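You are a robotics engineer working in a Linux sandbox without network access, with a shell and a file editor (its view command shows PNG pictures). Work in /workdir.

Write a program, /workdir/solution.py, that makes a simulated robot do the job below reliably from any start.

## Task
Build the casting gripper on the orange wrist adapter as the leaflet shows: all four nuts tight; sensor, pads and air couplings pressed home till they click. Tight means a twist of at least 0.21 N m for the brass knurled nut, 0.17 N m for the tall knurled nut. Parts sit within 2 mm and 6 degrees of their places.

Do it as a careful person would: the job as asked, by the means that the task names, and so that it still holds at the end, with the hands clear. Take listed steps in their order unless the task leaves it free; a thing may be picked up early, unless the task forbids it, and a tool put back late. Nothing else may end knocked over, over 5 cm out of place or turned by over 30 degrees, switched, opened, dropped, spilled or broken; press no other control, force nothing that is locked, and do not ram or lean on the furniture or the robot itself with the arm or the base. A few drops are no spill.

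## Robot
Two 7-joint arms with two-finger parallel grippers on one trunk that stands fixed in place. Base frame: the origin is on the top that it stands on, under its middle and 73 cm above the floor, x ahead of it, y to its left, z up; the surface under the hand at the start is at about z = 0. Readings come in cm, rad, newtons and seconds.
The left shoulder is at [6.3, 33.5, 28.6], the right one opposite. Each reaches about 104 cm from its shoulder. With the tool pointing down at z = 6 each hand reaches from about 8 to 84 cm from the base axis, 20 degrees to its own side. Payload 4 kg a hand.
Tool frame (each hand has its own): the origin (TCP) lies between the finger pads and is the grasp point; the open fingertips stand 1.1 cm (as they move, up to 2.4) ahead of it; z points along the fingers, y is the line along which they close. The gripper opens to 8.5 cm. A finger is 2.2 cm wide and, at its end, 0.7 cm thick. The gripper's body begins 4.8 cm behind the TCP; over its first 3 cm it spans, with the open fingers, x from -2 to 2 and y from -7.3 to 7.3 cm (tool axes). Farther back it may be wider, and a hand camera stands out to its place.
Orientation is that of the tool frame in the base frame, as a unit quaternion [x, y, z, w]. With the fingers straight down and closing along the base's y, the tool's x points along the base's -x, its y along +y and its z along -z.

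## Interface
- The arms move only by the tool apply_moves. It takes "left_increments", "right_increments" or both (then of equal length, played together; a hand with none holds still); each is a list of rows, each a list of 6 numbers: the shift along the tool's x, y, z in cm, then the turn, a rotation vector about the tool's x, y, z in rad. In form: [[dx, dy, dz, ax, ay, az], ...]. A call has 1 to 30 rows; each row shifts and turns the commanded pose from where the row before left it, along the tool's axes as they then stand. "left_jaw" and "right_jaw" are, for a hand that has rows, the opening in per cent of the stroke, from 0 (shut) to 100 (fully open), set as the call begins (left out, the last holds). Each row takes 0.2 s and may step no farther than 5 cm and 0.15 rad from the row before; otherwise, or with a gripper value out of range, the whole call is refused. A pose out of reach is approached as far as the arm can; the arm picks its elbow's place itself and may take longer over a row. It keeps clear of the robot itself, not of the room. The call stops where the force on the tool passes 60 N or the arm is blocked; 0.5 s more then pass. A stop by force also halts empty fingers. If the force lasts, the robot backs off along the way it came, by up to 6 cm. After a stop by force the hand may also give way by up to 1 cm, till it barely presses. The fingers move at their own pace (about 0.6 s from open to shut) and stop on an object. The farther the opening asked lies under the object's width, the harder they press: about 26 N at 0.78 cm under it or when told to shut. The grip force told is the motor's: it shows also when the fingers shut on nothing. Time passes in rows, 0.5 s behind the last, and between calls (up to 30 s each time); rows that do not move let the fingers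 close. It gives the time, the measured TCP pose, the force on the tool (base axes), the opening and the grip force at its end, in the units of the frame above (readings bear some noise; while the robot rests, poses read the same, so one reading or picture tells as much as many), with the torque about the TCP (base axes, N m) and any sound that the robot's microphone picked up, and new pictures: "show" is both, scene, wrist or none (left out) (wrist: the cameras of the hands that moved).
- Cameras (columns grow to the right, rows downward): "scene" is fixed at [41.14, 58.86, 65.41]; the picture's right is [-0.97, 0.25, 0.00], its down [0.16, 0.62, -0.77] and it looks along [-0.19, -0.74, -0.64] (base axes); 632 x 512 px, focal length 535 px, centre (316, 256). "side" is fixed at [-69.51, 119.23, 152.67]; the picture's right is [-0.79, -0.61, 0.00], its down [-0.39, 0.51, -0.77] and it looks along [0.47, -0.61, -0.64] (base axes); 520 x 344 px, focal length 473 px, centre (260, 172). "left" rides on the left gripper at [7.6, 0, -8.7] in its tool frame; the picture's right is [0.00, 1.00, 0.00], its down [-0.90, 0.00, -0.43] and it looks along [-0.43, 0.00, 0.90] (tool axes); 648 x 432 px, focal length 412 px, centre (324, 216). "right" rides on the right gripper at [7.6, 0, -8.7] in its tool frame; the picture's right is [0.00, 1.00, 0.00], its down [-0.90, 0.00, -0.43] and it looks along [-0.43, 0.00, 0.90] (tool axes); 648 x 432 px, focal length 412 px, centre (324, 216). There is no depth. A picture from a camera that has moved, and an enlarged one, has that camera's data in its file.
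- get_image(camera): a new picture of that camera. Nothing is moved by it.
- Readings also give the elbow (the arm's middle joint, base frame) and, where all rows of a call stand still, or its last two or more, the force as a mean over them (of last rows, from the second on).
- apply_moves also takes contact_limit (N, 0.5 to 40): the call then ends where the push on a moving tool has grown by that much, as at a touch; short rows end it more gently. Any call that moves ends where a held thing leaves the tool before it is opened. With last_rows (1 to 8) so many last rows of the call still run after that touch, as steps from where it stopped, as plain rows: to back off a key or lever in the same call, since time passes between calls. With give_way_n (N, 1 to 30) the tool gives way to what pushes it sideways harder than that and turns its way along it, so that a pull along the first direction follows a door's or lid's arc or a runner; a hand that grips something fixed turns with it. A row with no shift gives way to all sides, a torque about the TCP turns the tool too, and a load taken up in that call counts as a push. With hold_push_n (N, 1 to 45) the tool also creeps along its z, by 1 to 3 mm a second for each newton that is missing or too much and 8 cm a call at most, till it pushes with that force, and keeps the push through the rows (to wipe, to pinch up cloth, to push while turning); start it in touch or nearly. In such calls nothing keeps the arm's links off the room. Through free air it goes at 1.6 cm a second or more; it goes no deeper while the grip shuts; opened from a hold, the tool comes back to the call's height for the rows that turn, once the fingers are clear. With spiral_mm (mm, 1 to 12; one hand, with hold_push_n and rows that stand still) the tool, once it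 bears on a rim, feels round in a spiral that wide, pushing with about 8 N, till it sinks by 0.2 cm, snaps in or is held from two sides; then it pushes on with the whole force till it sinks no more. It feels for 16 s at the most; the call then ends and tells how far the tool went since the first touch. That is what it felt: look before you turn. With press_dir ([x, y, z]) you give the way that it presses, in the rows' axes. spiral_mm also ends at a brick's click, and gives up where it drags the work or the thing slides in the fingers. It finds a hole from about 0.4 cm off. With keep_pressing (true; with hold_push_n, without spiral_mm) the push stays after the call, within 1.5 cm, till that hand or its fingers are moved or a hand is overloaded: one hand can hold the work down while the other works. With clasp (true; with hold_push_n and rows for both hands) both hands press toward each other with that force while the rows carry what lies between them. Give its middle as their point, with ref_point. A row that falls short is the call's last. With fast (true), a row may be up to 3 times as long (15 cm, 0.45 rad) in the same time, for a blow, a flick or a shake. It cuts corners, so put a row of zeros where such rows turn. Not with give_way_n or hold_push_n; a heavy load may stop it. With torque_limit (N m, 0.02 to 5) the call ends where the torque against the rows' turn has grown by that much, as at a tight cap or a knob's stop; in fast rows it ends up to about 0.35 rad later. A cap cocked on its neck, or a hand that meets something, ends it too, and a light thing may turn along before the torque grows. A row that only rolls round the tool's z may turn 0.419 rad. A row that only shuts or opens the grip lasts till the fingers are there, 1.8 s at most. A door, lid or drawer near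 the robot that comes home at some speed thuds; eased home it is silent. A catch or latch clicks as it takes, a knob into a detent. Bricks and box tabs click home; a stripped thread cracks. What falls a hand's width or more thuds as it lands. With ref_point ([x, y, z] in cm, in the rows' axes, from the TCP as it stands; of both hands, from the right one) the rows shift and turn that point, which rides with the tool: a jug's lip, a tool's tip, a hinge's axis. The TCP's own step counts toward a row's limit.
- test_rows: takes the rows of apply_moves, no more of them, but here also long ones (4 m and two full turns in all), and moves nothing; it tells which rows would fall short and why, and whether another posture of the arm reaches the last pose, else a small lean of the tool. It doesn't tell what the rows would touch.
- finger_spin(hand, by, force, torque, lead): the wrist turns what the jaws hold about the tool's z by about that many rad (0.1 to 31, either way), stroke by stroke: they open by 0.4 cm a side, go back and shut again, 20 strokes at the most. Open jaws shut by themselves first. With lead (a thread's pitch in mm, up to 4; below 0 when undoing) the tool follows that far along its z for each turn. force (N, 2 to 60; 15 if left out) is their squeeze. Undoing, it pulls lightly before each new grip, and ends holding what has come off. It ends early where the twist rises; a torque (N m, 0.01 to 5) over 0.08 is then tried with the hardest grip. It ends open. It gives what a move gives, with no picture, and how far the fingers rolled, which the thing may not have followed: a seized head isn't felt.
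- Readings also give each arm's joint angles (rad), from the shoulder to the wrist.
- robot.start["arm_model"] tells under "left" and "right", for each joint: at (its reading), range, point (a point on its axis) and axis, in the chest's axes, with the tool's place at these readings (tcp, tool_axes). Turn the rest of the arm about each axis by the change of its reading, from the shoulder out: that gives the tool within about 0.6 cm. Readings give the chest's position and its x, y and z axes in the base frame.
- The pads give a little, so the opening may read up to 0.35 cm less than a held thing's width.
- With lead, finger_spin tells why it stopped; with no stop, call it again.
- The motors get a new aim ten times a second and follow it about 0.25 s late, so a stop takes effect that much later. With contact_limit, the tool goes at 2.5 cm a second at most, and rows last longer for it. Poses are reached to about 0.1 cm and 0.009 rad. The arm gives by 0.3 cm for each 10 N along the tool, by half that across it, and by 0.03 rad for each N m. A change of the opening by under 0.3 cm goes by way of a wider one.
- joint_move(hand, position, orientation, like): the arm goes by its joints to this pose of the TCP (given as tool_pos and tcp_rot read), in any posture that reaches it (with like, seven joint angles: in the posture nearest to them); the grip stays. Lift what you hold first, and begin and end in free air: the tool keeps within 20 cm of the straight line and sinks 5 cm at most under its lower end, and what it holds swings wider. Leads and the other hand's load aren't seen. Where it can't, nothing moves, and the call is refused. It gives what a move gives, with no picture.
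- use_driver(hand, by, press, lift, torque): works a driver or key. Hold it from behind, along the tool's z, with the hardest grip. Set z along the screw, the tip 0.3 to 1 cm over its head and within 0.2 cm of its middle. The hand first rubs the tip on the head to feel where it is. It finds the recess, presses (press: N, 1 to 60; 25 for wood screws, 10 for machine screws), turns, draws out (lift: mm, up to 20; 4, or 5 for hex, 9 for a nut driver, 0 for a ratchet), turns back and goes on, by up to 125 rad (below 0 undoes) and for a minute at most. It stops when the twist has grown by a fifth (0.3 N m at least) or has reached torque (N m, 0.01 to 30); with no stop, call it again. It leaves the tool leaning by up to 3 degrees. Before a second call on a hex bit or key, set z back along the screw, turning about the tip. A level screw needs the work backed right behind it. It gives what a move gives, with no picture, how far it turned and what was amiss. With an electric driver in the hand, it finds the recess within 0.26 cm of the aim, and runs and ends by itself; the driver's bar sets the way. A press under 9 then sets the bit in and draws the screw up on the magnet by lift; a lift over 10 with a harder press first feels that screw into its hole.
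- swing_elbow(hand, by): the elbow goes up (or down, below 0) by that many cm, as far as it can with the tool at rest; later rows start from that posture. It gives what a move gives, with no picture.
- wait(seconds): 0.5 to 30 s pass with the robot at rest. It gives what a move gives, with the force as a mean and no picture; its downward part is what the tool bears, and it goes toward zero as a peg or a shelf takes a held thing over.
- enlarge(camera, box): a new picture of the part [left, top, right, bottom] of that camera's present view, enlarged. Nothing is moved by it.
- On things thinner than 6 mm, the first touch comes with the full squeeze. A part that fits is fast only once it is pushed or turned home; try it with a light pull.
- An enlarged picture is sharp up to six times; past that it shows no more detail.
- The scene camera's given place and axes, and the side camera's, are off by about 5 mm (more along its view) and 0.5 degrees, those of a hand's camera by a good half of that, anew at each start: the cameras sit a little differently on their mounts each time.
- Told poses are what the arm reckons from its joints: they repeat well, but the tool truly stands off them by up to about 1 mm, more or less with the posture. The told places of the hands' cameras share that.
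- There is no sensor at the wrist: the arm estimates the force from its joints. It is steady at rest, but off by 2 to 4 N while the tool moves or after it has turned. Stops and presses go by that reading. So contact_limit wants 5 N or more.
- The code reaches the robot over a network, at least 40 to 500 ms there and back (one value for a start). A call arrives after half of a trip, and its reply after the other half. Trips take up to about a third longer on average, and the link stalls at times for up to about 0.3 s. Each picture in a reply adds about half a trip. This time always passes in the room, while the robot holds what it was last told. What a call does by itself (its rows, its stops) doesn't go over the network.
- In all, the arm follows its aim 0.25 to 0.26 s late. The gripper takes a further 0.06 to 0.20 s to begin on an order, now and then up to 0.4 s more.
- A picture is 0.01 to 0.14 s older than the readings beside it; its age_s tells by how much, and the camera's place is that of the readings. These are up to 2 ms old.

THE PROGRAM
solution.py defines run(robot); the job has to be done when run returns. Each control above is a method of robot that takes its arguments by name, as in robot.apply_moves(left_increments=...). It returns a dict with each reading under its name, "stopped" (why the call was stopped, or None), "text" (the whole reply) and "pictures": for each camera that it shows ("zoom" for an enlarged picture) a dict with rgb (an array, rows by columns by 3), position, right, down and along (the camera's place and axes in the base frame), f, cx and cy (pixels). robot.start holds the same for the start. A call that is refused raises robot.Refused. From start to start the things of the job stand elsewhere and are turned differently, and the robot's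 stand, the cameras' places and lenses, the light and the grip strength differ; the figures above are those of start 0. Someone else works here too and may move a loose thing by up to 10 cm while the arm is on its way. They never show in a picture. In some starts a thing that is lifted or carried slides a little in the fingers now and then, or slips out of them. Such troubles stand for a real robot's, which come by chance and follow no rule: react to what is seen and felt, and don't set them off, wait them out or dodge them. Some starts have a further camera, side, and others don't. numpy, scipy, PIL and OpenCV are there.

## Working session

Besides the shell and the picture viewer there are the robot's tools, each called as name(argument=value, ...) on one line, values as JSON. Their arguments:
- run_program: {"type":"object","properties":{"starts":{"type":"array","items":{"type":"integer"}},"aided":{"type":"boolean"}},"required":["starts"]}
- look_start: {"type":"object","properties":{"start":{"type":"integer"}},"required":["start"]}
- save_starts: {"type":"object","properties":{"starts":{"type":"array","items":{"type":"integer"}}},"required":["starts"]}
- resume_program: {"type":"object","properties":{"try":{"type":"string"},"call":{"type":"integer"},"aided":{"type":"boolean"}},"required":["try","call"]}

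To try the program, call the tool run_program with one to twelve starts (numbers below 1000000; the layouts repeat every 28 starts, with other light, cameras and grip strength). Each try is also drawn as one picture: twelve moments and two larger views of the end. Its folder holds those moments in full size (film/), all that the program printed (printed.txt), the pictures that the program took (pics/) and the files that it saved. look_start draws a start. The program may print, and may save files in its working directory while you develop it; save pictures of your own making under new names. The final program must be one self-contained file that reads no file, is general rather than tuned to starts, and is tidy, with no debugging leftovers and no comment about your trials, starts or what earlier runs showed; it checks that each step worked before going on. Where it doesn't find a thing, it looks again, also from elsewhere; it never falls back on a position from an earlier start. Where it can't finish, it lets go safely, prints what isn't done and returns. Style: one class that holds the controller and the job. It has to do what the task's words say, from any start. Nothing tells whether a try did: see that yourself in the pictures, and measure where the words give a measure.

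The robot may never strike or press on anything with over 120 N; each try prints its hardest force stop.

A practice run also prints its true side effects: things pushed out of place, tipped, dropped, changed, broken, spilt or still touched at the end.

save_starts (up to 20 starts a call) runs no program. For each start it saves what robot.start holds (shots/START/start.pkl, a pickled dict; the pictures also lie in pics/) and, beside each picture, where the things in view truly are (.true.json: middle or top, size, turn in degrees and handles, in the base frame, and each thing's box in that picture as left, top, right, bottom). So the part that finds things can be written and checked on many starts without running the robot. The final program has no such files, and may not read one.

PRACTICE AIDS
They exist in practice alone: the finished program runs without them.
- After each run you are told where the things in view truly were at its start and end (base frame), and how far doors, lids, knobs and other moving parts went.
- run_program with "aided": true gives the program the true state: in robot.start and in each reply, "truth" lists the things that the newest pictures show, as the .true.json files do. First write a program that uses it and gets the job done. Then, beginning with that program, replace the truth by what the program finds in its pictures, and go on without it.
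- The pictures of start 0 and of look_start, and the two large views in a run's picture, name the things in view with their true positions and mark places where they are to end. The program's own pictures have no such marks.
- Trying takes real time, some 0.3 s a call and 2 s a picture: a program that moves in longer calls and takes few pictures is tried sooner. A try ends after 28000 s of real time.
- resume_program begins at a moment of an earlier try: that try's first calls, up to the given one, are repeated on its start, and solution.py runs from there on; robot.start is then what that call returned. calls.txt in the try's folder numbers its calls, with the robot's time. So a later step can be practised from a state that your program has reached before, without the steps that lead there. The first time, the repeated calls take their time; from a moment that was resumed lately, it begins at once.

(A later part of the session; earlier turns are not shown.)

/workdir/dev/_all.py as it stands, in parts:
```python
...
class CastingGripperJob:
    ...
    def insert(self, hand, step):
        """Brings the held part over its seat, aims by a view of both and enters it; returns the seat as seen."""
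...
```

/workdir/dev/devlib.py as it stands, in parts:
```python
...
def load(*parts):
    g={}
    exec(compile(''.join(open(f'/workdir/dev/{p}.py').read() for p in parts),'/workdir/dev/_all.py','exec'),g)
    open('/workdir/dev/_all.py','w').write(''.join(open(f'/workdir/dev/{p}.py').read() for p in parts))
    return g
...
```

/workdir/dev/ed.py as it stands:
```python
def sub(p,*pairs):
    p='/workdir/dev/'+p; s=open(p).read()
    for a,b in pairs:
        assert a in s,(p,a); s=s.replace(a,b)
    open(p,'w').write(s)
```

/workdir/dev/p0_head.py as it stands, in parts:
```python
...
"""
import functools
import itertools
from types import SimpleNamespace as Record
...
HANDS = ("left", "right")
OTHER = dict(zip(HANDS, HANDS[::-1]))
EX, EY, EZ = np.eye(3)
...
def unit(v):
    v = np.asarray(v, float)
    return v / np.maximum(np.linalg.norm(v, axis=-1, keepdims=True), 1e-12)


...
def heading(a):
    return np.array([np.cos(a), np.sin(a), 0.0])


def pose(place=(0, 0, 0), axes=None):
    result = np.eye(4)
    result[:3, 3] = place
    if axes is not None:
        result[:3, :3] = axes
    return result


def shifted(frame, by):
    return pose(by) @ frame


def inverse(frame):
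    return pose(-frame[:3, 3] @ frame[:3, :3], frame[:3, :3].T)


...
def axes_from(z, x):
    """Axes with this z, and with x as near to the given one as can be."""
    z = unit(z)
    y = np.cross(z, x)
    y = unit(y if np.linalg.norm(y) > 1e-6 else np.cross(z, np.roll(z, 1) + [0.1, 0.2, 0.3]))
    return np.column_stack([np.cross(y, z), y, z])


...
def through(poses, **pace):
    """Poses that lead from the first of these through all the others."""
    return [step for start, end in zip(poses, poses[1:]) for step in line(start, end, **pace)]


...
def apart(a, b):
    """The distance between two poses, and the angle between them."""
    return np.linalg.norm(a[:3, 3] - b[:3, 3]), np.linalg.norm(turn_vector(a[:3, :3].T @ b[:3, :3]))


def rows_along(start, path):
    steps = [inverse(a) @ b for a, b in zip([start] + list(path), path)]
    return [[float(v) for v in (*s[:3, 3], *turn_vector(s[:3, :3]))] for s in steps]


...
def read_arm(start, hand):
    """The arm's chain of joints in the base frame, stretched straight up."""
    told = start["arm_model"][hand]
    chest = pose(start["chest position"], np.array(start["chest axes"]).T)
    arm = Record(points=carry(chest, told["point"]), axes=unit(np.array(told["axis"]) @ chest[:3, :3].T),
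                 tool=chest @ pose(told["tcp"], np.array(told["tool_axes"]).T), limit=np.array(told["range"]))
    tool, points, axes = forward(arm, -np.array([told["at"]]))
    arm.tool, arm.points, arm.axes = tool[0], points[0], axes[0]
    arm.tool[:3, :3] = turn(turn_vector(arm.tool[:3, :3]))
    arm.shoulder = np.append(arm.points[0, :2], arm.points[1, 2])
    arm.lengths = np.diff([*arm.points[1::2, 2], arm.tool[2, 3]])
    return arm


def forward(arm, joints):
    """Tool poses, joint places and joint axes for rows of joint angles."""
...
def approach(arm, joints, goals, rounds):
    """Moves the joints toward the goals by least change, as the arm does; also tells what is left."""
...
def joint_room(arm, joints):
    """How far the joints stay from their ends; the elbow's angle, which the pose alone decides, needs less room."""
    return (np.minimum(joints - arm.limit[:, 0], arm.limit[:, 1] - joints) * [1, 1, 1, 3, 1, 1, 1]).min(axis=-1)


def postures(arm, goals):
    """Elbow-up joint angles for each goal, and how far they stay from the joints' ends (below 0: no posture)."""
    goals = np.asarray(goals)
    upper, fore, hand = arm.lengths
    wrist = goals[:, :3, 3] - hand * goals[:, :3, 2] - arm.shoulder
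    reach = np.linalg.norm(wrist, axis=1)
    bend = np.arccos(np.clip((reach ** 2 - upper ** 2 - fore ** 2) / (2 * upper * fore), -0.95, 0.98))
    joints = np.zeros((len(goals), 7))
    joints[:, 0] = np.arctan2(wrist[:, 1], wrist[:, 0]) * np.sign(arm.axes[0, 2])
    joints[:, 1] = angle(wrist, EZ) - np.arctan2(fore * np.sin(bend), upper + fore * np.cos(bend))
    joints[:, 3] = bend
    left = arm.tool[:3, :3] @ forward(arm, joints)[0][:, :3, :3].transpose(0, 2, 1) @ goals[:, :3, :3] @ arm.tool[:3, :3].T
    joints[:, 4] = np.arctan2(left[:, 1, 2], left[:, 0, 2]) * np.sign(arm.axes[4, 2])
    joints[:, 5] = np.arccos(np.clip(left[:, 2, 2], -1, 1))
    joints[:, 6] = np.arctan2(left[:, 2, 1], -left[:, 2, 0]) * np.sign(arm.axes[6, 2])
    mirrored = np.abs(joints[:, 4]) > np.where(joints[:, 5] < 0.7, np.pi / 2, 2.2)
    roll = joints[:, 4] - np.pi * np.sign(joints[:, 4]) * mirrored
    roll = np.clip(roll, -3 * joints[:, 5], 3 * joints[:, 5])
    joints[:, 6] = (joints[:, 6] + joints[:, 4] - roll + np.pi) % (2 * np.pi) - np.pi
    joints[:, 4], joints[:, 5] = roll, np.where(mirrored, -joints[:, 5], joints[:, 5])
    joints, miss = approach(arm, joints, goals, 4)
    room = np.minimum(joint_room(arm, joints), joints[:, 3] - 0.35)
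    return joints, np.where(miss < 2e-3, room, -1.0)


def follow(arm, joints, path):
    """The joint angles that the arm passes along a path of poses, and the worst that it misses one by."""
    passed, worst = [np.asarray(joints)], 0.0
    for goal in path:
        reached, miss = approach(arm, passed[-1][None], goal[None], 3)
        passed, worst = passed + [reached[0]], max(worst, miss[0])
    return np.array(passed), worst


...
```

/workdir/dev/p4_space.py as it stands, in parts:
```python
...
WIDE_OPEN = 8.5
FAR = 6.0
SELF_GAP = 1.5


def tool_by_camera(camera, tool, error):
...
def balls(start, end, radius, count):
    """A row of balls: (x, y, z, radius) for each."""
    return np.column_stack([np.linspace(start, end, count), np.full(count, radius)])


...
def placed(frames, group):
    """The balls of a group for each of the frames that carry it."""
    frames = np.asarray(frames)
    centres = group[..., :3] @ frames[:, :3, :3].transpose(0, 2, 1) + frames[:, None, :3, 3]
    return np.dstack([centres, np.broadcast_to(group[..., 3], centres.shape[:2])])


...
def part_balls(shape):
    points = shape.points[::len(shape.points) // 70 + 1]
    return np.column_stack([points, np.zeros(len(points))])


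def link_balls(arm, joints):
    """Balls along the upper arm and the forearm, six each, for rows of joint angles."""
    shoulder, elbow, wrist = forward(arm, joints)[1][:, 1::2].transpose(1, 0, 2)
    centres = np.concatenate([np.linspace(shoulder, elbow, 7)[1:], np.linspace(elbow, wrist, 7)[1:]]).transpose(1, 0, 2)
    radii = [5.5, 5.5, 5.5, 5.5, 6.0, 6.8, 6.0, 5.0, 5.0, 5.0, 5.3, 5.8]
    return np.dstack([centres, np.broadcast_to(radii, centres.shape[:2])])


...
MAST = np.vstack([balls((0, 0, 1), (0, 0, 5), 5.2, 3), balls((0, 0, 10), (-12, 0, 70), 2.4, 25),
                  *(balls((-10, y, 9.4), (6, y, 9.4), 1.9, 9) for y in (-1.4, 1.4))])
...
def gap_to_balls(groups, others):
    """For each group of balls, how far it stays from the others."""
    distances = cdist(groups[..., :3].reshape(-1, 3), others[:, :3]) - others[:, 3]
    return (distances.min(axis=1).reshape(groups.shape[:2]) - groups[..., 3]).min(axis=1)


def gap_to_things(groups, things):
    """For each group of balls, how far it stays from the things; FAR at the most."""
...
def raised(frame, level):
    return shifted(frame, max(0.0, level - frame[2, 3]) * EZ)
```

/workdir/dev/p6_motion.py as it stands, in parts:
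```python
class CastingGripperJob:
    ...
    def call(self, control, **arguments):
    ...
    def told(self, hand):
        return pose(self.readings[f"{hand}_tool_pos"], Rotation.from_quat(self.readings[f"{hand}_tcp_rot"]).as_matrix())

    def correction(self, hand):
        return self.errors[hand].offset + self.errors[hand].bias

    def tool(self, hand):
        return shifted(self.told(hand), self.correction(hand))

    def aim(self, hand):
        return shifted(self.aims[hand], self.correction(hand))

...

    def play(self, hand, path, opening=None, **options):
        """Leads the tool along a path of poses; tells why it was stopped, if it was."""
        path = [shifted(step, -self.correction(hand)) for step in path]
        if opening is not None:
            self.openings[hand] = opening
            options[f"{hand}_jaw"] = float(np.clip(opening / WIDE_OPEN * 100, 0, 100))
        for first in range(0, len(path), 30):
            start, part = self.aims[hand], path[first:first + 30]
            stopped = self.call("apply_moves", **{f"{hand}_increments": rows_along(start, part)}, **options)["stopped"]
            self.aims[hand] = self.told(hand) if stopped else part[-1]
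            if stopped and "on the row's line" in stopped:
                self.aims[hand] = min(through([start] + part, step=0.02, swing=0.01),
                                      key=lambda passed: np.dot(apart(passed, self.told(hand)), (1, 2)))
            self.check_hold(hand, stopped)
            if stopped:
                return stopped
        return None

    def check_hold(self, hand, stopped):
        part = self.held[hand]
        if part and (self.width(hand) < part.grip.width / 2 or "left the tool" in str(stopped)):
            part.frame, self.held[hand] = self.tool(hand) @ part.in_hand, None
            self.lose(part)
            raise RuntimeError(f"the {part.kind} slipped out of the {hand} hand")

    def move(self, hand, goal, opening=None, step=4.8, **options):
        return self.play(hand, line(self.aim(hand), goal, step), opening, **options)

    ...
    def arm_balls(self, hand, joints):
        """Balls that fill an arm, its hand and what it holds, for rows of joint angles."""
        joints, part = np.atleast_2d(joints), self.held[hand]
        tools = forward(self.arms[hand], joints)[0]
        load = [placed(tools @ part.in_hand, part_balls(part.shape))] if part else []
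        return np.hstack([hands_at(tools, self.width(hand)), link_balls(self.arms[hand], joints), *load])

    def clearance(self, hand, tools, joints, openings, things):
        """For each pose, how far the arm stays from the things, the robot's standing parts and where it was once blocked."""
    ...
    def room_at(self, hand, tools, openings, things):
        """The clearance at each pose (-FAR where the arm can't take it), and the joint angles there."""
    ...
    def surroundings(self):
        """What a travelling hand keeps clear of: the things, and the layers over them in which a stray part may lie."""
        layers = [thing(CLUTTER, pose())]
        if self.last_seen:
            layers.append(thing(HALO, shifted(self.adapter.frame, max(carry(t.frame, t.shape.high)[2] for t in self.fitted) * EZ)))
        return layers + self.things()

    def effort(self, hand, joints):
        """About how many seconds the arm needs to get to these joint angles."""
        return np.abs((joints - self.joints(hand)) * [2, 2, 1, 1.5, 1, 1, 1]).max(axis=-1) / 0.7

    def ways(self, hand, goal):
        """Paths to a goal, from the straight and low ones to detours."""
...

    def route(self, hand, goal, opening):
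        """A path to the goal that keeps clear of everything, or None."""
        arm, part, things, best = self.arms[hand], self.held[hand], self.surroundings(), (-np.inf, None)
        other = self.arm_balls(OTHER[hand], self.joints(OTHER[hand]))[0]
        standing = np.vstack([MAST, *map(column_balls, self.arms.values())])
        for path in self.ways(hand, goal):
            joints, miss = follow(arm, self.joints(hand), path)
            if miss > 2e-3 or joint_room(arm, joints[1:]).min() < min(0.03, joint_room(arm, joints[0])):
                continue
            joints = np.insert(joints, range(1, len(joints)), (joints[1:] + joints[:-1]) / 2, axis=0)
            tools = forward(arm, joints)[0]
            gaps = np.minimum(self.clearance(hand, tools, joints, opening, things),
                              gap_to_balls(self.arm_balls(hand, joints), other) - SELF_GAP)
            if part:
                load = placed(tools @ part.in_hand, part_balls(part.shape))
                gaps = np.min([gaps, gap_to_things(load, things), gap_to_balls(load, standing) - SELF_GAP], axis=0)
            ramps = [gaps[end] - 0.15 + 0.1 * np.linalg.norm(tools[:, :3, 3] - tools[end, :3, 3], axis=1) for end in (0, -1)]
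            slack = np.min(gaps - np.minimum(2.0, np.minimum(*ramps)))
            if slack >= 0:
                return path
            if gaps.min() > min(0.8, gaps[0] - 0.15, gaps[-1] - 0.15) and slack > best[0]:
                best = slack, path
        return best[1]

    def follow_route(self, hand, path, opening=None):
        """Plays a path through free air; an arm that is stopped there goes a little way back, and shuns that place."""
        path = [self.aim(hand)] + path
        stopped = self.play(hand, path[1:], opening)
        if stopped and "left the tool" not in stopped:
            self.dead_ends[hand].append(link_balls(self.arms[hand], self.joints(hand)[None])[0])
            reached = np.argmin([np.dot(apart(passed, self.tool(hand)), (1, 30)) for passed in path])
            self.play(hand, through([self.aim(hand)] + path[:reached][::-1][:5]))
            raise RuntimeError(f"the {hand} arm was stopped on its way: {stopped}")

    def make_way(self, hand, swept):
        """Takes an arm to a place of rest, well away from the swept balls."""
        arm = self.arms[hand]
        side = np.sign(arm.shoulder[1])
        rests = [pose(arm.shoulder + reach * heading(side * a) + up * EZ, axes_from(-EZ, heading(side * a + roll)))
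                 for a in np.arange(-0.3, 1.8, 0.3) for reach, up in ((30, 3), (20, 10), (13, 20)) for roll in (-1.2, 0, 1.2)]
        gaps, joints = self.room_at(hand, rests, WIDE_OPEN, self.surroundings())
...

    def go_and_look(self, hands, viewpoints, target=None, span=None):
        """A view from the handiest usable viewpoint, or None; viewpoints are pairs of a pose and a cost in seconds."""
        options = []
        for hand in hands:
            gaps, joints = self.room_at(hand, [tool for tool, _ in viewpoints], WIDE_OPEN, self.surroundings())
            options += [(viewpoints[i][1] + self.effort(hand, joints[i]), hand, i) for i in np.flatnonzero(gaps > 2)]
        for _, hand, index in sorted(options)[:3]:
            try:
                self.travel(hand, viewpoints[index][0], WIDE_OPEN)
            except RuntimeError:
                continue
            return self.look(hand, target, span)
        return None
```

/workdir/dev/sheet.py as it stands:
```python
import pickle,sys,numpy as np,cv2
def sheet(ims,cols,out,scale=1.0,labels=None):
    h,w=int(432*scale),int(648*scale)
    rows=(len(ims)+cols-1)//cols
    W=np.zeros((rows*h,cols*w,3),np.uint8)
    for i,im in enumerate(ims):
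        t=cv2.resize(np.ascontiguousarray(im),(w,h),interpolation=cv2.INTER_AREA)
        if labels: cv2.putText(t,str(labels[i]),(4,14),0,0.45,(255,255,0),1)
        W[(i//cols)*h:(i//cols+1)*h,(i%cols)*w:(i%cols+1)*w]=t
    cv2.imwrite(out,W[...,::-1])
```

```bash
cd /workdir; grep -v "^    t:" runs/018_start0/printed.txt | cut -c1-200; python3 - <<'EOF'
import pickle
s=pickle.load(open('/workdir/shots/0/start.pkl','rb'))
print(s['arm_model']['right']['range'], s['arm_model']['left']['range'])
EOF
```

```text
posture t 5.5 [-0.06  0.03  0.14  1.66 -0.    1.45 -1.45] nom [-0.19  0.03  0.    1.66  0.    1.45 -1.46] elbow [7.21, -33.6, 70.6] nom [  7.19 -33.79  70.63] err [0.04 0.  ] None
rolled t 12.4 [ 1.27  0.34  1.71  2.03 -0.36  1.18 -3.07] nom [-0.07  0.05  0.    2.    0.    1.09  2.69] elbow [11.59, -19.21, 68.0] nom [  8.26 -33.69  70.59] err [0.05 0.01] None
swing 40 t 13.6 [ 1.27  0.34  1.71  2.03 -0.36  1.18 -3.07] nom [-0.06  0.05  0.    2.    0.    1.09  2.69] elbow [11.51, -19.3, 68.01] nom [  8.25 -33.69  70.59] err [0.03 0.  ] None
next t 14.7 [ 1.29  0.36  1.76  2.01 -0.37  1.22 -3.05] nom [-0.07  0.04  0.    1.98  0.    1.12  2.7 ] elbow [11.39, -18.58, 67.82] nom [  7.73 -33.66  70.62] err [0.06 0.  ] None
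rolled t 19.6 [ 1.1   0.08  1.27  2.03 -0.09  1.1  -1.44] nom [-0.07  0.06  0.    2.   -0.    1.09 -1.58] elbow [8.69, -29.81, 70.52] nom [  8.32 -33.71  70.59] err [0.02 0.  ] None
swing 40 t 20.8 [ 1.1   0.08  1.27  2.03 -0.09  1.1  -1.44] nom [-0.07  0.06  0.    2.   -0.    1.09 -1.58] elbow [8.69, -29.81, 70.52] nom [  8.32 -33.71  70.59] err [0.02 0.  ] None
next t 21.9 [ 1.12  0.05  1.27  2.   -0.05  1.13 -1.49] nom [-0.07  0.04  0.    1.98 -0.    1.12 -1.58] elbow [8.09, -31.0, 70.59] nom [  7.83 -33.68  70.61] err [0.04 0.  ] None
rolled t 27.2 [0.06 0.6  0.51 1.97 0.02 1.28 0.33] nom [-0.3   0.56  0.    1.96  0.2   1.3   0.05] elbow [30.0, -32.28, 63.2] nom [ 27.25 -40.16  64.2 ] err [0.04 0.  ] None
swing 40 t 28.6 [-0.02  0.58  0.4   1.97  0.06  1.28  0.26] nom [-0.3   0.56  0.    1.96  0.2   1.3   0.05] elbow [29.31, -34.0, 63.59] nom [ 27.24 -40.17  64.2 ] err [0.03 0.  ] None
next t 29.8 [-0.01  0.56  0.41  1.96  0.07  1.31  0.26] nom [-0.3   0.54  0.    1.95  0.2   1.33  0.05] elbow [28.49, -33.9, 64.1] nom [ 26.49 -39.94  64.69] err [0.05 0.  ] None
rolled t 36.8 [ 1.12  0.27  1.01  2.3  -0.85  0.15 -1.85] nom [0.52 0.19 0.26 2.28 0.81 0.14 2.77] elbow [11.8, -22.9, 69.02] nom [ 13.27 -29.54  69.89] err [0.13 0.  ] None
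swing 40 t 39.2 [ 0.95  0.22  0.78  2.29 -0.27  0.1  -2.44] nom [0.51 0.19 0.26 2.28 0.81 0.15 2.77] elbow [12.31, -25.5, 69.5] nom [ 13.24 -29.6   69.89] err [0.06 0.  ] None
next t 40.3 [ 1.03  0.2   0.87  2.28 -0.24  0.14 -2.46] nom [0.39 0.16 0.11 2.26 0.79 0.2  2.8 ] elbow [11.31, -25.7, 69.7] nom [ 12.57 -30.9   70.09] err [0.07 0.  ] None
swing 40 t 41.5 [ 1.03  0.21  0.87  2.28 -0.24  0.14 -2.46] nom [0.39 0.16 0.12 2.26 0.79 0.2  2.8 ] elbow [11.28, -25.6, 69.69] nom [ 12.61 -30.85  70.08] err [0.11 0.  ] None
swing -5 t 44.9 [ 1.41  0.5   1.54  2.29 -1.28  0.5  -1.43] nom [0.39 0.16 0.11 2.26 0.79 0.2  2.8 ] elbow [10.4, -12.61, 65.1] nom [ 12.61 -30.89  70.09] err [0.06 0.  ] None
swing 2 t 46.4 [ 1.38  0.4   1.41  2.29 -1.17  0.36 -1.53] nom [0.39 0.16 0.11 2.26 0.79 0.2  2.79] elbow [10.3, -16.6, 67.11] nom [ 12.59 -30.88  70.09] err [0.06 0.  ] None
swing 10 t 49.5 [ 1.05  0.21  0.89  2.28 -0.27  0.14 -2.42] nom [0.39 0.16 0.11 2.26 0.79 0.2  2.79] elbow [11.18, -25.5, 69.7] nom [ 12.6  -30.89  70.09] err [0.05 0.  ] None
[[-3.05433, 3.05433], [-2.19911, 2.19911], [-3.05433, 3.05433], [0.03491, 2.53073], [-3.05433, 3.05433], [-2.04204, 2.04204], [-3.05433, 3.05433]] [[-3.05433, 3.05433], [-2.19911, 2.19911], [-3.05433, 3.05433], [0.03491, 2.53073], [-3.05433, 3.05433], [-2.04204, 2.04204], [-3.05433, 3.05433]]
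```

```bash
cd /workdir; cat dev/devlib.py | head -30; cat > dev/t_drift.py <<'EOF'
import sys,re,pickle,numpy as np
sys.path.insert(0,'/workdir/dev')
exec(open('/workdir/dev/p0_head.py').read())
s=pickle.load(open('/workdir/shots/0/start.pkl','rb')); arms={h[0]:read_arm(s,h) for h in HANDS}
for run in sys.argv[1:]:
    rows=[]
    for l in open('/workdir/runs/%s/log.txt'%run):
        m=re.match(r'\s*(\d+)\s+[\d.]+\s+play ([lr]) (\d+) .* q \[([^\]]*)\]',l)
        if m: rows.append((int(m[1]),m[2],int(m[3]),np.array(m[4].split(),float)))
    out=[]
    for h in 'lr':
        R=[r for r in rows if r[1]==h]
        if not R: continue
        q=np.array([r[3] for r in R]); T,P,_=forward(arms[h],q); n,room=postures(arms[h],T); Pn=forward(arms[h],n)[1]
        d=np.linalg.norm(P[:,3]-Pn[:,3],axis=1); big=[i for i,r in enumerate(R) if r[2]>=6]
        print(run,h,len(R),'elbow off pct50/90/max',np.percentile(d[big],[50,90,100]).round(),'q7 diff>2.5: %d'%np.sum(np.abs(q[big,6]-n[big,6])>2.5),'q6<-.3: %d (nominal %d)'%(np.sum(q[big,5]<-.3),np.sum(n[big,5]<-.3)), 'near limit %d'%np.sum(joint_room(arms[h],q[big])<0.06))
        if len(sys.argv)==2: print(' '.join('%d:%.0f'%(R[i][0],d[i]) for i in big))
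EOF
python3 dev/t_drift.py $(cd runs; ls -d 017_* 016_*); python3 dev/t_drift.py 017_start103
```

```text
import pickle,sys,json,glob,time
import numpy as np, cv2
np.set_printoptions(precision=3,suppress=True,linewidth=160)
def load(*parts):
    g={}
    exec(compile(''.join(open(f'/workdir/dev/{p}.py').read() for p in parts),'/workdir/dev/_all.py','exec'),g)
    open('/workdir/dev/_all.py','w').write(''.join(open(f'/workdir/dev/{p}.py').read() for p in parts))
    return g
from sheet import sheet
def overlay(g,view,items,scale=1,img=None):
    im=cv2.resize(view.rgb,None,fx=scale,fy=scale,interpolation=cv2.INTER_CUBIC) if img is None else img
    im=np.ascontiguousarray(im)
    for shape,frame in items:
        d=g['drawn_edges'](view,shape,frame)
        for p in d.pixels: cv2.circle(im,tuple(((p+.5)*scale-.5).round().astype(int).tolist()),0 if scale<2 else 1,(0,255,0),-1)
    return im
def dimfit(g,build,dims,groups,reaches,free=None,slack=0.1):
    """groups: list of [frame, views, pose slack]; fits dims and poses"""
    from scipy.spatial import cKDTree
    names=[k for k in dims if free is None or k in free]; d0=dict(dims)
    for reach in reaches:
        S=build(**dims); Sp=[build(**{**dims,k:dims[k]+1e-4}) for k in names]
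        n=len(names); N=np.zeros((n+6*len(groups),)*2); b=np.zeros(len(N))
        N[:n,:n]=np.eye(n)/slack**2; b[:n]=[(d0[k]-dims[k])/slack**2 for k in names]
        for gi,(F,views,sl) in enumerate(groups):
            o=n+6*gi; N[o:o+6,o:o+6]+=np.diag(1/np.square(sl))
            for v in views:
                t=g['edge_terms'](v,S,F,reach)
                if not t: continue
                J=np.zeros((len(t.miss),len(N))); eye=g['local'](F,v.camera[:3,3])
016_start28 l 133 elbow off pct50/90/max [ 4. 15. 35.] q7 diff>2.5: 5 q6<-.3: 0 (nominal 1) near limit 0
016_start28 r 412 elbow off pct50/90/max [ 6. 26. 37.] q7 diff>2.5: 15 q6<-.3: 0 (nominal 0) near limit 1
016_start30 l 21 elbow off pct50/90/max [4. 5. 7.] q7 diff>2.5: 0 q6<-.3: 0 (nominal 0) near limit 0
016_start30 r 336 elbow off pct50/90/max [ 6. 22. 34.] q7 diff>2.5: 15 q6<-.3: 0 (nominal 0) near limit 1
016_start43 l 55 elbow off pct50/90/max [ 4. 13. 19.] q7 diff>2.5: 0 q6<-.3: 0 (nominal 0) near limit 0
016_start43 r 396 elbow off pct50/90/max [ 6. 23. 38.] q7 diff>2.5: 24 q6<-.3: 0 (nominal 0) near limit 2
016_start44 l 45 elbow off pct50/90/max [ 7. 11. 14.] q7 diff>2.5: 0 q6<-.3: 0 (nominal 0) near limit 0
016_start44 r 291 elbow off pct50/90/max [ 8. 19. 41.] q7 diff>2.5: 16 q6<-.3: 0 (nominal 0) near limit 0
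017_start103 l 9 elbow off pct50/90/max [3. 6. 7.] q7 diff>2.5: 0 q6<-.3: 0 (nominal 0) near limit 0
017_start103 r 114 elbow off pct50/90/max [ 7. 16. 39.] q7 diff>2.5: 5 q6<-.3: 0 (nominal 0) near limit 0
017_start107 l 68 elbow off pct50/90/max [ 1. 10. 22.] q7 diff>2.5: 2 q6<-.3: 7 (nominal 5) near limit 3
017_start107 r 232 elbow off pct50/90/max [ 6. 22. 39.] q7 diff>2.5: 0 q6<-.3: 0 (nominal 0) near limit 0
017_start108 l 191 elbow off pct50/90/max [ 4. 21. 33.] q7 diff>2.5: 5 q6<-.3: 0 (nominal 0) near limit 0
017_start108 r 245 elbow off pct50/90/max [ 6. 21. 32.] q7 diff>2.5: 16 q6<-.3: 2 (nominal 2) near limit 0
017_start109 l 173 elbow off pct50/90/max [ 4. 13. 23.] q7 diff>2.5: 0 q6<-.3: 0 (nominal 0) near limit 0
017_start109 r 144 elbow off pct50/90/max [ 3.  9. 19.] q7 diff>2.5: 0 q6<-.3: 0 (nominal 0) near limit 0
017_start113 l 32 elbow off pct50/90/max [1. 5. 5.] q7 diff>2.5: 0 q6<-.3: 0 (nominal 0) near limit 0
017_start113 r 213 elbow off pct50/90/max [ 4.  9. 20.] q7 diff>2.5: 3 q6<-.3: 0 (nominal 3) near limit 0
017_start87 l 180 elbow off pct50/90/max [ 2.  7. 14.] q7 diff>2.5: 0 q6<-.3: 0 (nominal 0) near limit 0
017_start87 r 177 elbow off pct50/90/max [ 3.  8. 16.] q7 diff>2.5: 0 q6<-.3: 0 (nominal 0) near limit 0
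017_start88 l 21 elbow off pct50/90/max [ 5. 14. 16.] q7 diff>2.5: 0 q6<-.3: 0 (nominal 0) near limit 0
017_start88 r 43 elbow off pct50/90/max [ 6. 20. 24.] q7 diff>2.5: 6 q6<-.3: 8 (nominal 0) near limit 1
017_start98 l 185 elbow off pct50/90/max [ 8. 16. 28.] q7 diff>2.5: 6 q6<-.3: 0 (nominal 0) near limit 0
017_start98 r 224 elbow off pct50/90/max [ 5. 20. 39.] q7 diff>2.5: 11 q6<-.3: 1 (nominal 2) near limit 0
017_start103 l 9 elbow off pct50/90/max [3. 6. 7.] q7 diff>2.5: 0 q6<-.3: 0 (nominal 0) near limit 0
13:5 28:3 30:3 32:5 34:0 62:3 70:7 160:3
017_start103 r 114 elbow off pct50/90/max [ 7. 16. 39.] q7 diff>2.5: 5 q6<-.3: 0 (nominal 0) near limit 0
9:2 11:5 14:0 35:0 37:3 39:8 47:4 51:6 53:0 55:1 61:0 64:1 68:0 77:3 79:3 83:3 85:3 90:3 91:11 93:12 95:10 99:1 104:1 105:7 107:8 111:10 112:9 129:3 134:3 135:7 137:8 140:9 143:9 144:16 145:9 146:16 147:10 148:16 149:9 150:16 151:10 152:16 153:6 154:1 159:14 162:20 167:20 169:39 170:31
```

```bash
cd /workdir; cat runs/01[3-7]_*/log.txt | grep -o -E "stopped in row.*|blocked.*" | sed -E 's/[0-9.]+/N/g; s/left|right/H/g' | cut -c1-120 | sort | uniq -c | sort -rn | head; cat dev/t_plan.py; cat dev/fake.py | head -60
```

```text
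    256 stopped in row N (H hand): the force on the tool changed by as much as was asked; cp now lies on the row's
     70 stopped in row N (H hand): the force on the tool changed by as much as was asked; cp now lies on the row's 
     54 stopped in row N (H hand): the force on the tool changed by as much as was asked; cp now lies on the row'
     26 stopped in row N (H hand): the torque grew by the amount asked; cp is now the measured one
     21 stopped in row N (H hand): the arm was blocked (forearm on something outside); the commanded pose is now the measured on
     18 stopped in row N (H hand): it sank and bears again, or is held from two sides; cp is now the measured one
      7 stopped in row N (H hand): the arm was blocked (upper arm on something outside); cp is now the measured on
      7 stopped in row N (H hand): the arm was blocked (hand on the other arm); cp is now the measured one
      7 stopped in row N (H hand): the arm was blocked (forearm on something outside); cp is now the measured one
      6 stopped in row N (H hand): the arm was blocked (hand on the other arm); the commanded pose is now the measured one
import os; os.environ['OMP_NUM_THREADS']=os.environ['OPENBLAS_NUM_THREADS']='1'
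import sys; sys.path.insert(0,'/workdir/dev')
from devlib import *
from data import *
from fake import Fake
from multiprocessing import Pool
g=load('p0_head','p1_shapes','p2_parts','p3_vision','p4_space','p5_find','p5b_identify','p5c_grasp','p6_motion','p7_survey','p8_plan','p9_job'); globals().update(g)
FU=pickle.load(open('/workdir/dev/furn.pkl','rb')); ID=pickle.load(open('/workdir/dev/id.pkl','rb'))
def job(L):
    d=pickle.load(open(DIRS[L]+'/log.pkl','rb')); R=Fake(g,L); J=CastingGripperJob(R)
    for h in HANDS: J.set_posture(h)
    J.adapter=thing(ADAPTER,d['adapter']); J.fitted=[J.adapter]; c=pose(d['adapter'][:3,3])
    J.room+=[thing(WALLS,c),thing(NEIGHBOUR,c),thing(CABINET,c)]; J.furniture=[thing(BOARD,f,'board') for f in FU[L][:2]]+[thing(LEAFLET,FU[L][2],'leaflet')]
    rs=[r for r in ID if r['L']==L]
    for r,n in zip(rs,rs[1:]+[None]):
        if n and n['second']: continue
        t=r['truth']; S=SHAPES[r['kind']]
        if t['tilt']<6: Rm=turn(np.radians(t['yaw'])*EZ) if r['kind']!='finger' else r['P'][0]['frame'][:3,:3]
        else: Rm=r['P'][0]['frame'][:3,:3]
        p=thing(S,pose(t['centre']-Rm@S.middle,Rm) if t['tilt']<6 and r['kind']!='finger' else r['P'][0]['frame'],r['kind']); p.score=9; p.views=[]; J.loose.append(p)
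    t=[e['tag'] for e in d['log'] if e['tag']!='survey' and e['tag']['name']=='gripper body'][0]
    p=thing(SHAPES['body'],pose([*t['centre'][:2],t['centre'][2]-3.2],turn(np.radians(t['yaw']-90)*EZ)),'body'); p.score=99; p.views=[]; J.loose.append(p)
    return J
def one(L):
    J=job(L); out=[]; T=time.time()
    def say(s,p,t0): out.append('%s%s:%s c%.0f g%.2f L%.0f%s%s'%(s.kind,'(%s)'%p.part.kind*(p.part.kind!=s.kind),p.hand[0],p.cost,p.gap,np.degrees(angle((p.part.frame@p.grip.tool)[:3,2],-EZ)),'' if p.place is None else ' T%.0f->T%.0f L%.0f'%(np.degrees(tilt_of(p.part)),np.degrees(angle(p.place[:3,2],EZ)),np.degrees(angle((p.place@p.grip.tool)[:3,2],-EZ))),' %.0fs'%(time.time()-t0)*(time.time()-t0>4)))
    for p in list(J.loose):
        for k in range(4):
            t0=time.time(); m=J.early_plan(p)
            if not m: break
            out.append('E'); say(J.step_for(p),m,t0); m.part.frame=m.place
    for s in J.steps:
        for k in range(4):
            t0=time.time()
            try: p=J.plan_for(s)
            except RuntimeError as e:
                p=[p for p in J.loose if p.kind==s.kind][0]; out.append('FAIL %s %s T%.0f'%(s.kind,middle_of(p).round(1),np.degrees(tilt_of(p)))); part=p; break
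            part=p.part
            if p.place is not None or p.cost>22 or p.gap<.2 and s.kind!='finger': say(s,p,t0)
            if p.place is None: break
            p.part.frame=p.place
        J.loose=[t for t in J.loose if t is not part]; part.frame=J.seat(s); s.part=part; J.fitted.append(part)
    return '%d (%.0fs) '%(L,time.time()-T)+' | '.join(out)
if __name__=='__main__':
    for r in Pool(2).imap(one,[int(a) for a in sys.argv[1:]] or range(28)): print(r,flush=True)
# kinematic stand-in for the robot, for dry runs of the motion code
import pickle,numpy as np
from scipy.spatial.transform import Rotation
class Fake:
    class Refused(Exception): pass
    def __init__(s,g,start):
        s.g=g; s.start=pickle.load(open(f'/workdir/shots/{start}/start.pkl','rb')); s.arm={h:g['read_arm'](s.start,h) for h in g['HANDS']}
        s.q={h:np.array(s.start[h+'_joint angles']) for h in s.arm}; s.cmd={h:g['pose'](s.start[h+'_tool_pos'],Rotation.from_quat(s.start[h+'_tcp_rot']).as_matrix()) for h in s.arm}
        s.w={h:8.5 for h in s.arm}; s.t=0; s.log=[]; s.trace=[]
    def reply(s):
        r={'stopped':None,'text':'','t':s.t}
        for h in s.arm:
            T=s.g['forward'](s.arm[h],s.q[h][None])[0][0]
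            r.update({h+'_tool_pos':T[:3,3].tolist(),h+'_tcp_rot':Rotation.from_matrix(T[:3,:3]).as_quat().tolist(),h+'_joint angles':s.q[h].tolist(),h+'_grip_width':s.w[h],h+'_ft_force':[0,0,0],h+'_torque':[0,0,0]})
        return r
    def apply_moves(s,**k):
        g=s.g
        for h in s.arm:
            rows=k.get(h+'_increments')
            if not rows: continue
            assert len(rows)<=30
            if h+'_jaw' in k: s.w[h]=k[h+'_jaw']*.085
            for r in rows:
                assert np.linalg.norm(r[:3])<=5 and (np.linalg.norm(r[3:])<=.15 or np.linalg.norm(r[3:5])<1e-6),r
                s.cmd[h]=s.cmd[h]@g['pose'](r[:3],g['turn'](r[3:])); s.q[h]=np.clip(g['approach'](s.arm[h],s.q[h][None],s.cmd[h][None],3)[0][0],*s.arm[h].limit.T); s.trace.append((h,s.q[h]))
            s.t+=.2*len(rows)+.9; s.log.append((h,len(rows)))
        return s.reply()
    def joint_move(s,hand,position,orientation,like):
        s.t+=np.abs(s.q[hand]-like).max()/.35+1; s.q[hand]=np.array(like); s.cmd[hand]=s.g['pose'](position,Rotation.from_quat(orientation).as_matrix()); s.log.append((hand,'J')); return s.reply()
    def get_image(s,camera,box=None):
        C=s.g['forward'](s.arm[camera],s.q[camera][None])[0][0]@s.g['CAMERA']; r=s.reply()
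        p=dict(rgb=np.zeros((43,64,3),np.uint8),position=C[:3,3],right=C[:3,0],down=C[:3,1],along=C[:3,2],f=412,cx=324,cy=216); r['pictures']={camera:p,'zoom':p}; s.log.append((camera,'P')); return r
    enlarge=get_image
```

```bash
cd /workdir; cp -r dev dev_bak_0645 2>/dev/null; rm -rf dev_bak_0645/*.pkl; cat > /tmp/edit1.py <<'EOF'
import sys; sys.path.insert(0,'/workdir/dev')
from ed import sub
sub('/workdir/dev/p0_head.py',
('''    """The arm's chain of joints in the base frame, stretched straight up."""''',
 '''    """The arm's chain of joints in the base frame, stretched straight up. The wrist is kept bent to one side."""'''),
('''    arm.lengths = np.diff([*arm.points[1::2, 2], arm.tool[2, 3]])
''','''    arm.lengths = np.diff([*arm.points[1::2, 2], arm.tool[2, 3]])
    arm.limit[5, 0] = 0.12
'''),
('''    mirrored = np.abs(joints[:, 4]) > np.where(joints[:, 5] < 0.7, np.pi / 2, 2.2)
    roll = joints[:, 4] - np.pi * np.sign(joints[:, 4]) * mirrored
    roll = np.clip(roll, -3 * joints[:, 5], 3 * joints[:, 5])
    joints[:, 6] = (joints[:, 6] + joints[:, 4] - roll + np.pi) % (2 * np.pi) - np.pi
    joints[:, 4], joints[:, 5] = roll, np.where(mirrored, -joints[:, 5], joints[:, 5])
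    joints, miss = approach(arm, joints, goals, 4)
    room = np.minimum(joint_room(arm, joints), joints[:, 3] - 0.35)
''','''    joints, miss = approach(arm, joints, goals, 4)
    room = np.min([joint_room(arm, joints), joints[:, 3] - 0.35, 2.3 - np.abs(joints[:, 4]), joints[:, 5] - 0.2], axis=0)
'''),
('''    """The joint angles that the arm passes along a path of poses, and the worst that it misses one by."""
    passed, worst = [np.asarray(joints)], 0.0
    for goal in path:
        reached, miss = approach(arm, passed[-1][None], goal[None], 3)
        passed, worst = passed + [reached[0]], max(worst, miss[0])
    return np.array(passed), worst
''','''    """The joint angles that the arm passes along a path of poses, from these on, and what it misses each pose by."""
    passed = [(np.array([joints]), np.zeros(1))]
    for goal in path:
        passed.append(approach(arm, passed[-1][0], goal[None], 3))
    return [np.concatenate(column) for column in zip(*passed)]


def sag(arm, joints):
    """How much lower the elbow is than it could be with the same pose of the tool."""
    shoulder, elbow, wrist = forward(arm, np.atleast_2d(joints))[1][:, 1::2].transpose(1, 0, 2)
    axis = unit(wrist - shoulder)
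    spoke = np.cross(axis, np.cross(elbow - shoulder, axis))
    return np.linalg.norm(spoke, axis=1) * np.linalg.norm(axis[:, :2], axis=1) - spoke[:, 2]
'''))
sub('/workdir/dev/p4_space.py',('SELF_GAP = 1.5\n','SELF_GAP = 1.5\nMOST_SAG = 5.0\n'))
s=open('/workdir/dev/p6_motion.py').read()
a=s.index('    def route(self'); b=s.index('    def go_and_look')
s=s[:a]+'''    def route(self, hand, goal, opening):
        """A path toward the goal that keeps clear of everything, or None. It ends early where the elbow would sag."""
        arm, part, things, best = self.arms[hand], self.held[hand], self.surroundings(), (-np.inf, None)
        other = self.arm_balls(OTHER[hand], self.joints(OTHER[hand]))[0]
        standing = np.vstack([MAST, *map(column_balls, self.arms.values())])
        for path in self.ways(hand, goal):
            joints, misses = follow(arm, self.joints(hand), path)
            sags = sag(arm, joints)
            rows = 1 + np.argmax([*sags[1:-1] > max(MOST_SAG, sags[0] + 2), True])
            joints = joints[:rows + 1]
            if misses[:rows + 1].max() > 2e-3 or joint_room(arm, joints[1:]).min() < min(0.03, joint_room(arm, joints[0])):
                continue
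            joints = np.insert(joints, range(1, len(joints)), (joints[1:] + joints[:-1]) / 2, axis=0)
            joints = np.vstack([joints, postures(arm, through(path[rows - 1:], step=2.4) + [goal])[0]])
            tools, between = forward(arm, joints)[0], gap_to_balls(self.arm_balls(hand, joints), other) - SELF_GAP
            if between[-1] < 0:
                return None
            gaps = np.minimum(self.clearance(hand, tools, joints, opening, things), between)
            if part:
                load = placed(tools @ part.in_hand, part_balls(part.shape))
                gaps = np.min([gaps, gap_to_things(load, things), gap_to_balls(load, standing) - SELF_GAP], axis=0)
            ramps = [gaps[end] - 0.15 + 0.1 * np.linalg.norm(tools[:, :3, 3] - tools[end, :3, 3], axis=1) for end in (0, -1)]
            slack = np.min(gaps - np.minimum(2.0, np.minimum(*ramps)))
            if slack >= 0:
                return path[:rows]
            if gaps.min() > min(0.8, gaps[0] - 0.15, gaps[-1] - 0.15) and slack > best[0]:
                best = slack, path[:rows]
        return best[1]

    def raise_elbow(self, hand):
        if sag(self.arms[hand], self.joints(hand))[0] > 2:
            self.check_hold(hand, self.call("swing_elbow", hand=hand, by=40)["stopped"])

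    def reach(self, hand, goal, opening=None):
        """Takes the hand to a goal through free air, raising the elbow as it sags; tells whether it got there."""
        width = self.width(hand) if self.held[hand] else self.openings[hand] if opening is None else opening
        self.raise_elbow(hand)
        for _ in range(6):
            path = self.route(hand, goal, width)
            if not path:
                break
            self.play(hand, path, opening)
            self.raise_elbow(hand)
            distance, twist = apart(self.tool(hand), goal)
            if distance < 0.4 and twist < 0.03:
                return True
            if np.linalg.norm(self.readings[f"{hand}_ft_force"]) > 18:
                raise RuntimeError(f"the {hand} hand met something on its way")
            if np.allclose(path[-1], goal):
                self.aims[hand] = self.told(hand)
        return False

    def make_way(self, hand, swept):
        """Takes an arm to a place of rest, well away from the swept balls."""
        arm = self.arms[hand]
        side = np.sign(arm.shoulder[1])
        rests = [pose(arm.shoulder + reach * heading(side * a) + up * EZ, axes_from(-EZ, heading(side * a + roll)))
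                 for a in np.arange(-0.3, 1.8, 0.3) for reach, up in ((30, 3), (20, 10), (13, 20)) for roll in (-1.2, 0, 1.2)]
        gaps, joints = self.room_at(hand, rests, WIDE_OPEN, self.surroundings())
        worth = np.minimum(gap_to_balls(self.arm_balls(hand, joints), swept), 25) - self.effort(hand, joints)
        if not any(self.reach(hand, rests[i]) for i in sorted(np.flatnonzero(gaps > 3), key=lambda i: -worth[i])[:8]):
            self.set_posture(hand)

    def set_posture(self, hand):
        """Lifts the hand into free air and brings the arm, by its joints, into a plain posture near there."""
        arm = self.arms[hand]
        self.move(hand, raised(self.tool(hand), 36), contact_limit=20)
        self.raise_elbow(hand)
        bearing = np.arctan2(*(self.tool(hand)[:3, 3] - arm.shoulder)[1::-1])
        rests = [pose(arm.shoulder + 31 * heading(a) + 8 * EZ, axes_from(-EZ, heading(a + roll)))
                 for a in np.clip(bearing + np.array([0, -0.5, 0.5]), -1.5, 1.5) for roll in (-1.5, 0, 1.5)]
        gaps, joints = self.room_at(hand, rests, WIDE_OPEN, self.surroundings())
        for index in sorted(np.flatnonzero(gaps > 3), key=lambda i: self.effort(hand, joints[i])):
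            with contextlib.suppress(RuntimeError):
                stopped = self.call("joint_move", hand=hand, position=rests[index][:3, 3].tolist(), like=joints[index].tolist(),
                                    orientation=Rotation.from_matrix(rests[index][:3, :3]).as_quat().tolist())["stopped"]
                self.aims[hand] = self.told(hand) if stopped else rests[index]
                return

    def travel(self, hand, goal, opening=None):
        """Takes the hand to a goal through free air; the other arm makes way if need be."""
        other, there = OTHER[hand], postures(self.arms[hand], [goal])[0][0]
        for attempt in range(3):
            swept = self.arm_balls(hand, np.linspace(self.joints(hand), there, 8)).reshape(-1, 4)
            if gap_to_balls(self.arm_balls(other, self.joints(other)), swept)[0] < 7 + 5 * attempt:
                self.make_way(other, swept)
            if attempt == 2:
                self.set_posture(hand)
            if self.reach(hand, goal, opening):
                return
        raise RuntimeError(f"the {hand} hand finds no way to {goal[:3, 3].round()}")

'''+s[b:]
open('/workdir/dev/p6_motion.py','w').write(s)
sub('/workdir/dev/p6_motion.py',
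('''    def play(self, hand, path, opening=None, **options):
        """Leads the tool along a path of poses; tells why it was stopped, if it was."""
        path = [shifted(step, -self.correction(hand)) for step in path]
        if opening is not None:
            self.openings[hand] = opening
            options[f"{hand}_jaw"] = float(np.clip(opening / WIDE_OPEN * 100, 0, 100))
        for first in range(0, len(path), 30):
            start, part = self.aims[hand], path[first:first + 30]
            stopped = self.call("apply_moves", **{f"{hand}_increments": rows_along(start, part)}, **options)["stopped"]
            self.aims[hand] = self.told(hand) if stopped else part[-1]
            if stopped and "on the row's line" in stopped:
                self.aims[hand] = min(through([start] + part, step=0.02, swing=0.01),
                                      key=lambda passed: np.dot(apart(passed, self.told(hand)), (1, 2)))
            self.check_hold(hand, stopped)
            if stopped:
                return stopped
        return None
''','''    def play(self, hand, path, opening=None, **limits):
        """Leads the tool along a path of poses; tells whether one of the limits stopped it."""
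        path, jaw = [self.aims[hand]] + [shifted(step, -self.correction(hand)) for step in path], {}
        if opening is not None:
            self.openings[hand] = opening
            jaw[f"{hand}_jaw"] = float(np.clip(opening / WIDE_OPEN * 100, 0, 100))
        for first in range(0, len(path) - 1, 30):
            part = path[first:first + 31]
            stopped = self.call("apply_moves", **{f"{hand}_increments": rows_along(part)}, **jaw, **limits)["stopped"] or ""
            self.aims[hand] = self.told(hand) if stopped else part[-1]
            if "on the row's line" in stopped:
                self.aims[hand] = min(through(part, step=0.02, swing=0.01), key=lambda passed: np.dot(apart(passed, self.told(hand)), (1, 2)))
            self.check_hold(hand, stopped)
            if "asked" in stopped:
                return True
            if "left the tool" in stopped:
                return self.play(hand, through([self.aim(hand), shifted(path[-1], self.correction(hand))]), **limits)
            if stopped or np.dot(apart(self.told(hand), self.aims[hand]), (1, 8)) > 1.8:
                self.back_out(hand, path)
                raise RuntimeError(f"the {hand} arm was held up ({stopped or 'it fell short'})")
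        return False

    def back_out(self, hand, path):
        """Takes an arm that is held up a little way back along its path, and notes the posture as one to shun."""
        self.dead_ends[hand].append(link_balls(self.arms[hand], self.joints(hand)[None])[0])
        misses = [np.dot(apart(passed, self.told(hand)), (1, 30)) for passed in path]
        way_back = through([self.told(hand)] + path[:max(np.argmin(misses), 1)][::-1][:5])[:30]
        way_there = through([self.aims[hand], self.told(hand)])[-30:]
        for part in ([self.aims[hand]] + way_there, [self.told(hand)] + way_back):
            stopped = self.call("apply_moves", **{f"{hand}_increments": rows_along(part)})["stopped"]
            self.aims[hand] = self.told(hand) if stopped else part[-1]
'''))
sub('/workdir/dev/p0_head.py',('''def rows_along(start, path):
    steps = [inverse(a) @ b for a, b in zip([start] + list(path), path)]''','''def rows_along(path):
    steps = [inverse(a) @ b for a, b in zip(path, path[1:])]'''),('import functools\n','import contextlib\nimport functools\n'))
EOF
python3 /tmp/edit1.py; grep -n "err" runs/017_start107/log.txt | awk '{ if ($0 ~ /play l/) print }' | awk -F'err' '{print $1 "err" $2}' | sed -n '38,48p' | cut -c1-200
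```

```text
299: 173  408.4        play l 2 8.50  at [ 26.24 -26.28  15.5 ] err [-0.    0.02  0.12] [-3  1  5] F [-2 -1 -1] Tz -0.28 w 8.52 q [ 1.2  0.9  0.3  1.1 -0.5  1.3 -1.4] 
302: 175  412.8        play l 9 8.50  at [ 39.98 -34.53  11.45] err [ 0.07 -0.    0.16] [ 1 -1  1] F [ 0 -1 -2] Tz -0.47 w 8.52 q [ 0.9  1.1  0.1  0.9 -1.   1.1 -1.4] 
309: 177  420.8        play l 21 None  at [35.97 32.94 31.59] err [-0.03 -0.05  0.01] [ 4 -2  2] F [ 0 -1  0] Tz -0.22 w 8.52 q [ 0.4 -0.   0.3  1.9  0.   1.3 -0. ] 
327: 187  449.8      play l 15 8.50  at [ 35.28 -29.46  24.61] err [ 0.26  0.15 -0.14] [ 3 -1  2] F [ 0  0 -2] Tz -0.26 w 8.52 q [ 1.1  0.7  0.2  1.2 -0.5  0.9 -2.3] 
332: 191  455.1        play l 3 8.50  at [ 27.11 -28.45  27.04] err [ 0.08 -0.06 -0.25] [ 3 -1  4] F [-2  0 -2] Tz -0.07 w 8.52 q [ 1.4  0.7  0.3  1.  -0.3  1.2 -2.6] 
336: 193  461.6          play l 14 None  at [25.14 26.97 38.61] err [ 0.03 -0.11  0.03] [-1 -3  2] F [ 1 -1  0] Tz -0.09 w 8.52 q [ 0.9 -0.3  0.4  1.8  0.1  1.6 -1.4] 
379: 228  519.9        play l 14 8.50  at [ 29.07 -29.17  27.26] err [ 0.04 -0.03 -0.03] [ 0 -1  2] F [-1  0 -1] Tz -0.22 w 8.52 q [ 1.2  0.7  0.2  0.9 -0.2  1.3 -2.7] 
382: 230  526.4          play l 13 None  at [34.66 24.   31.49] err [-0.   -0.12 -0.09] [3 4 2] F [0 0 0] Tz -0.12 w 8.52 q [ 0.5 -0.   0.2  1.8  0.   1.3 -1.2] 
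401: 247  552.3        play l 13 8.50  at [ 27.88 -28.67  27.11] err [ 0.1  -0.03 -0.18] [5 0 0] F [-1  0 -1] Tz -0.12 w 8.52 q [ 1.2  0.7  0.1  1.  -0.2  1.2 -2.7] 
404: 249  557.9          play l 13 None  at [34.57 24.21 31.57] err [-0.09  0.09 -0.01] [ 0 -4  7] F [-1  1 -1] Tz -0.13 w 8.52 q [ 0.5 -0.   0.2  1.9  0.   1.3 -1.2] 
446: 284  613.9        play l 13 8.50  at [ 29.12 -29.2   27.1 ] err [ 0.09 -0.06 -0.19] [ 8 -3  0] F [-1 -1  0] Tz -0.17 w 8.52 q [ 1.2  0.7  0.1  0.9 -0.1  1.3 -2.7] Traceback (most recent call last):
  File "/tmp/edit1.py", line 3, in <module>
    sub('/workdir/dev/p0_head.py',
    ~~~^^^^^^^^^^^^^^^^^^^^^^^^^^^
    ('''    """The arm's chain of joints in the base frame, stretched straight up."""''',
    ^^^^^^^^^^^^^^^^^^^^^^^^^^^^^^^^^^^^^^^^^^^^^^^^^^^^^^^^^^^^^^^^^^^^^^^^^^^^^^^^^^^^^
    ...<33 lines>...
        return np.linalg.norm(spoke, axis=1) * np.linalg.norm(axis[:, :2], axis=1) - spoke[:, 2]
        ^^^^^^^^^^^^^^^^^^^^^^^^^^^^^^^^^^^^^^^^^^^^^^^^^^^^^^^^^^^^^^^^^^^^^^^^^^^^^^^^^^^^^^^^
    '''))
    ^^^^^
  File "/workdir/dev/ed.py", line 2, in sub
    p='/workdir/dev/'+p; s=open(p).read()
                           ~~~~^^^
FileNotFoundError: [Errno 2] No such file or directory: '/workdir/dev//workdir/dev/p0_head.py'
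```

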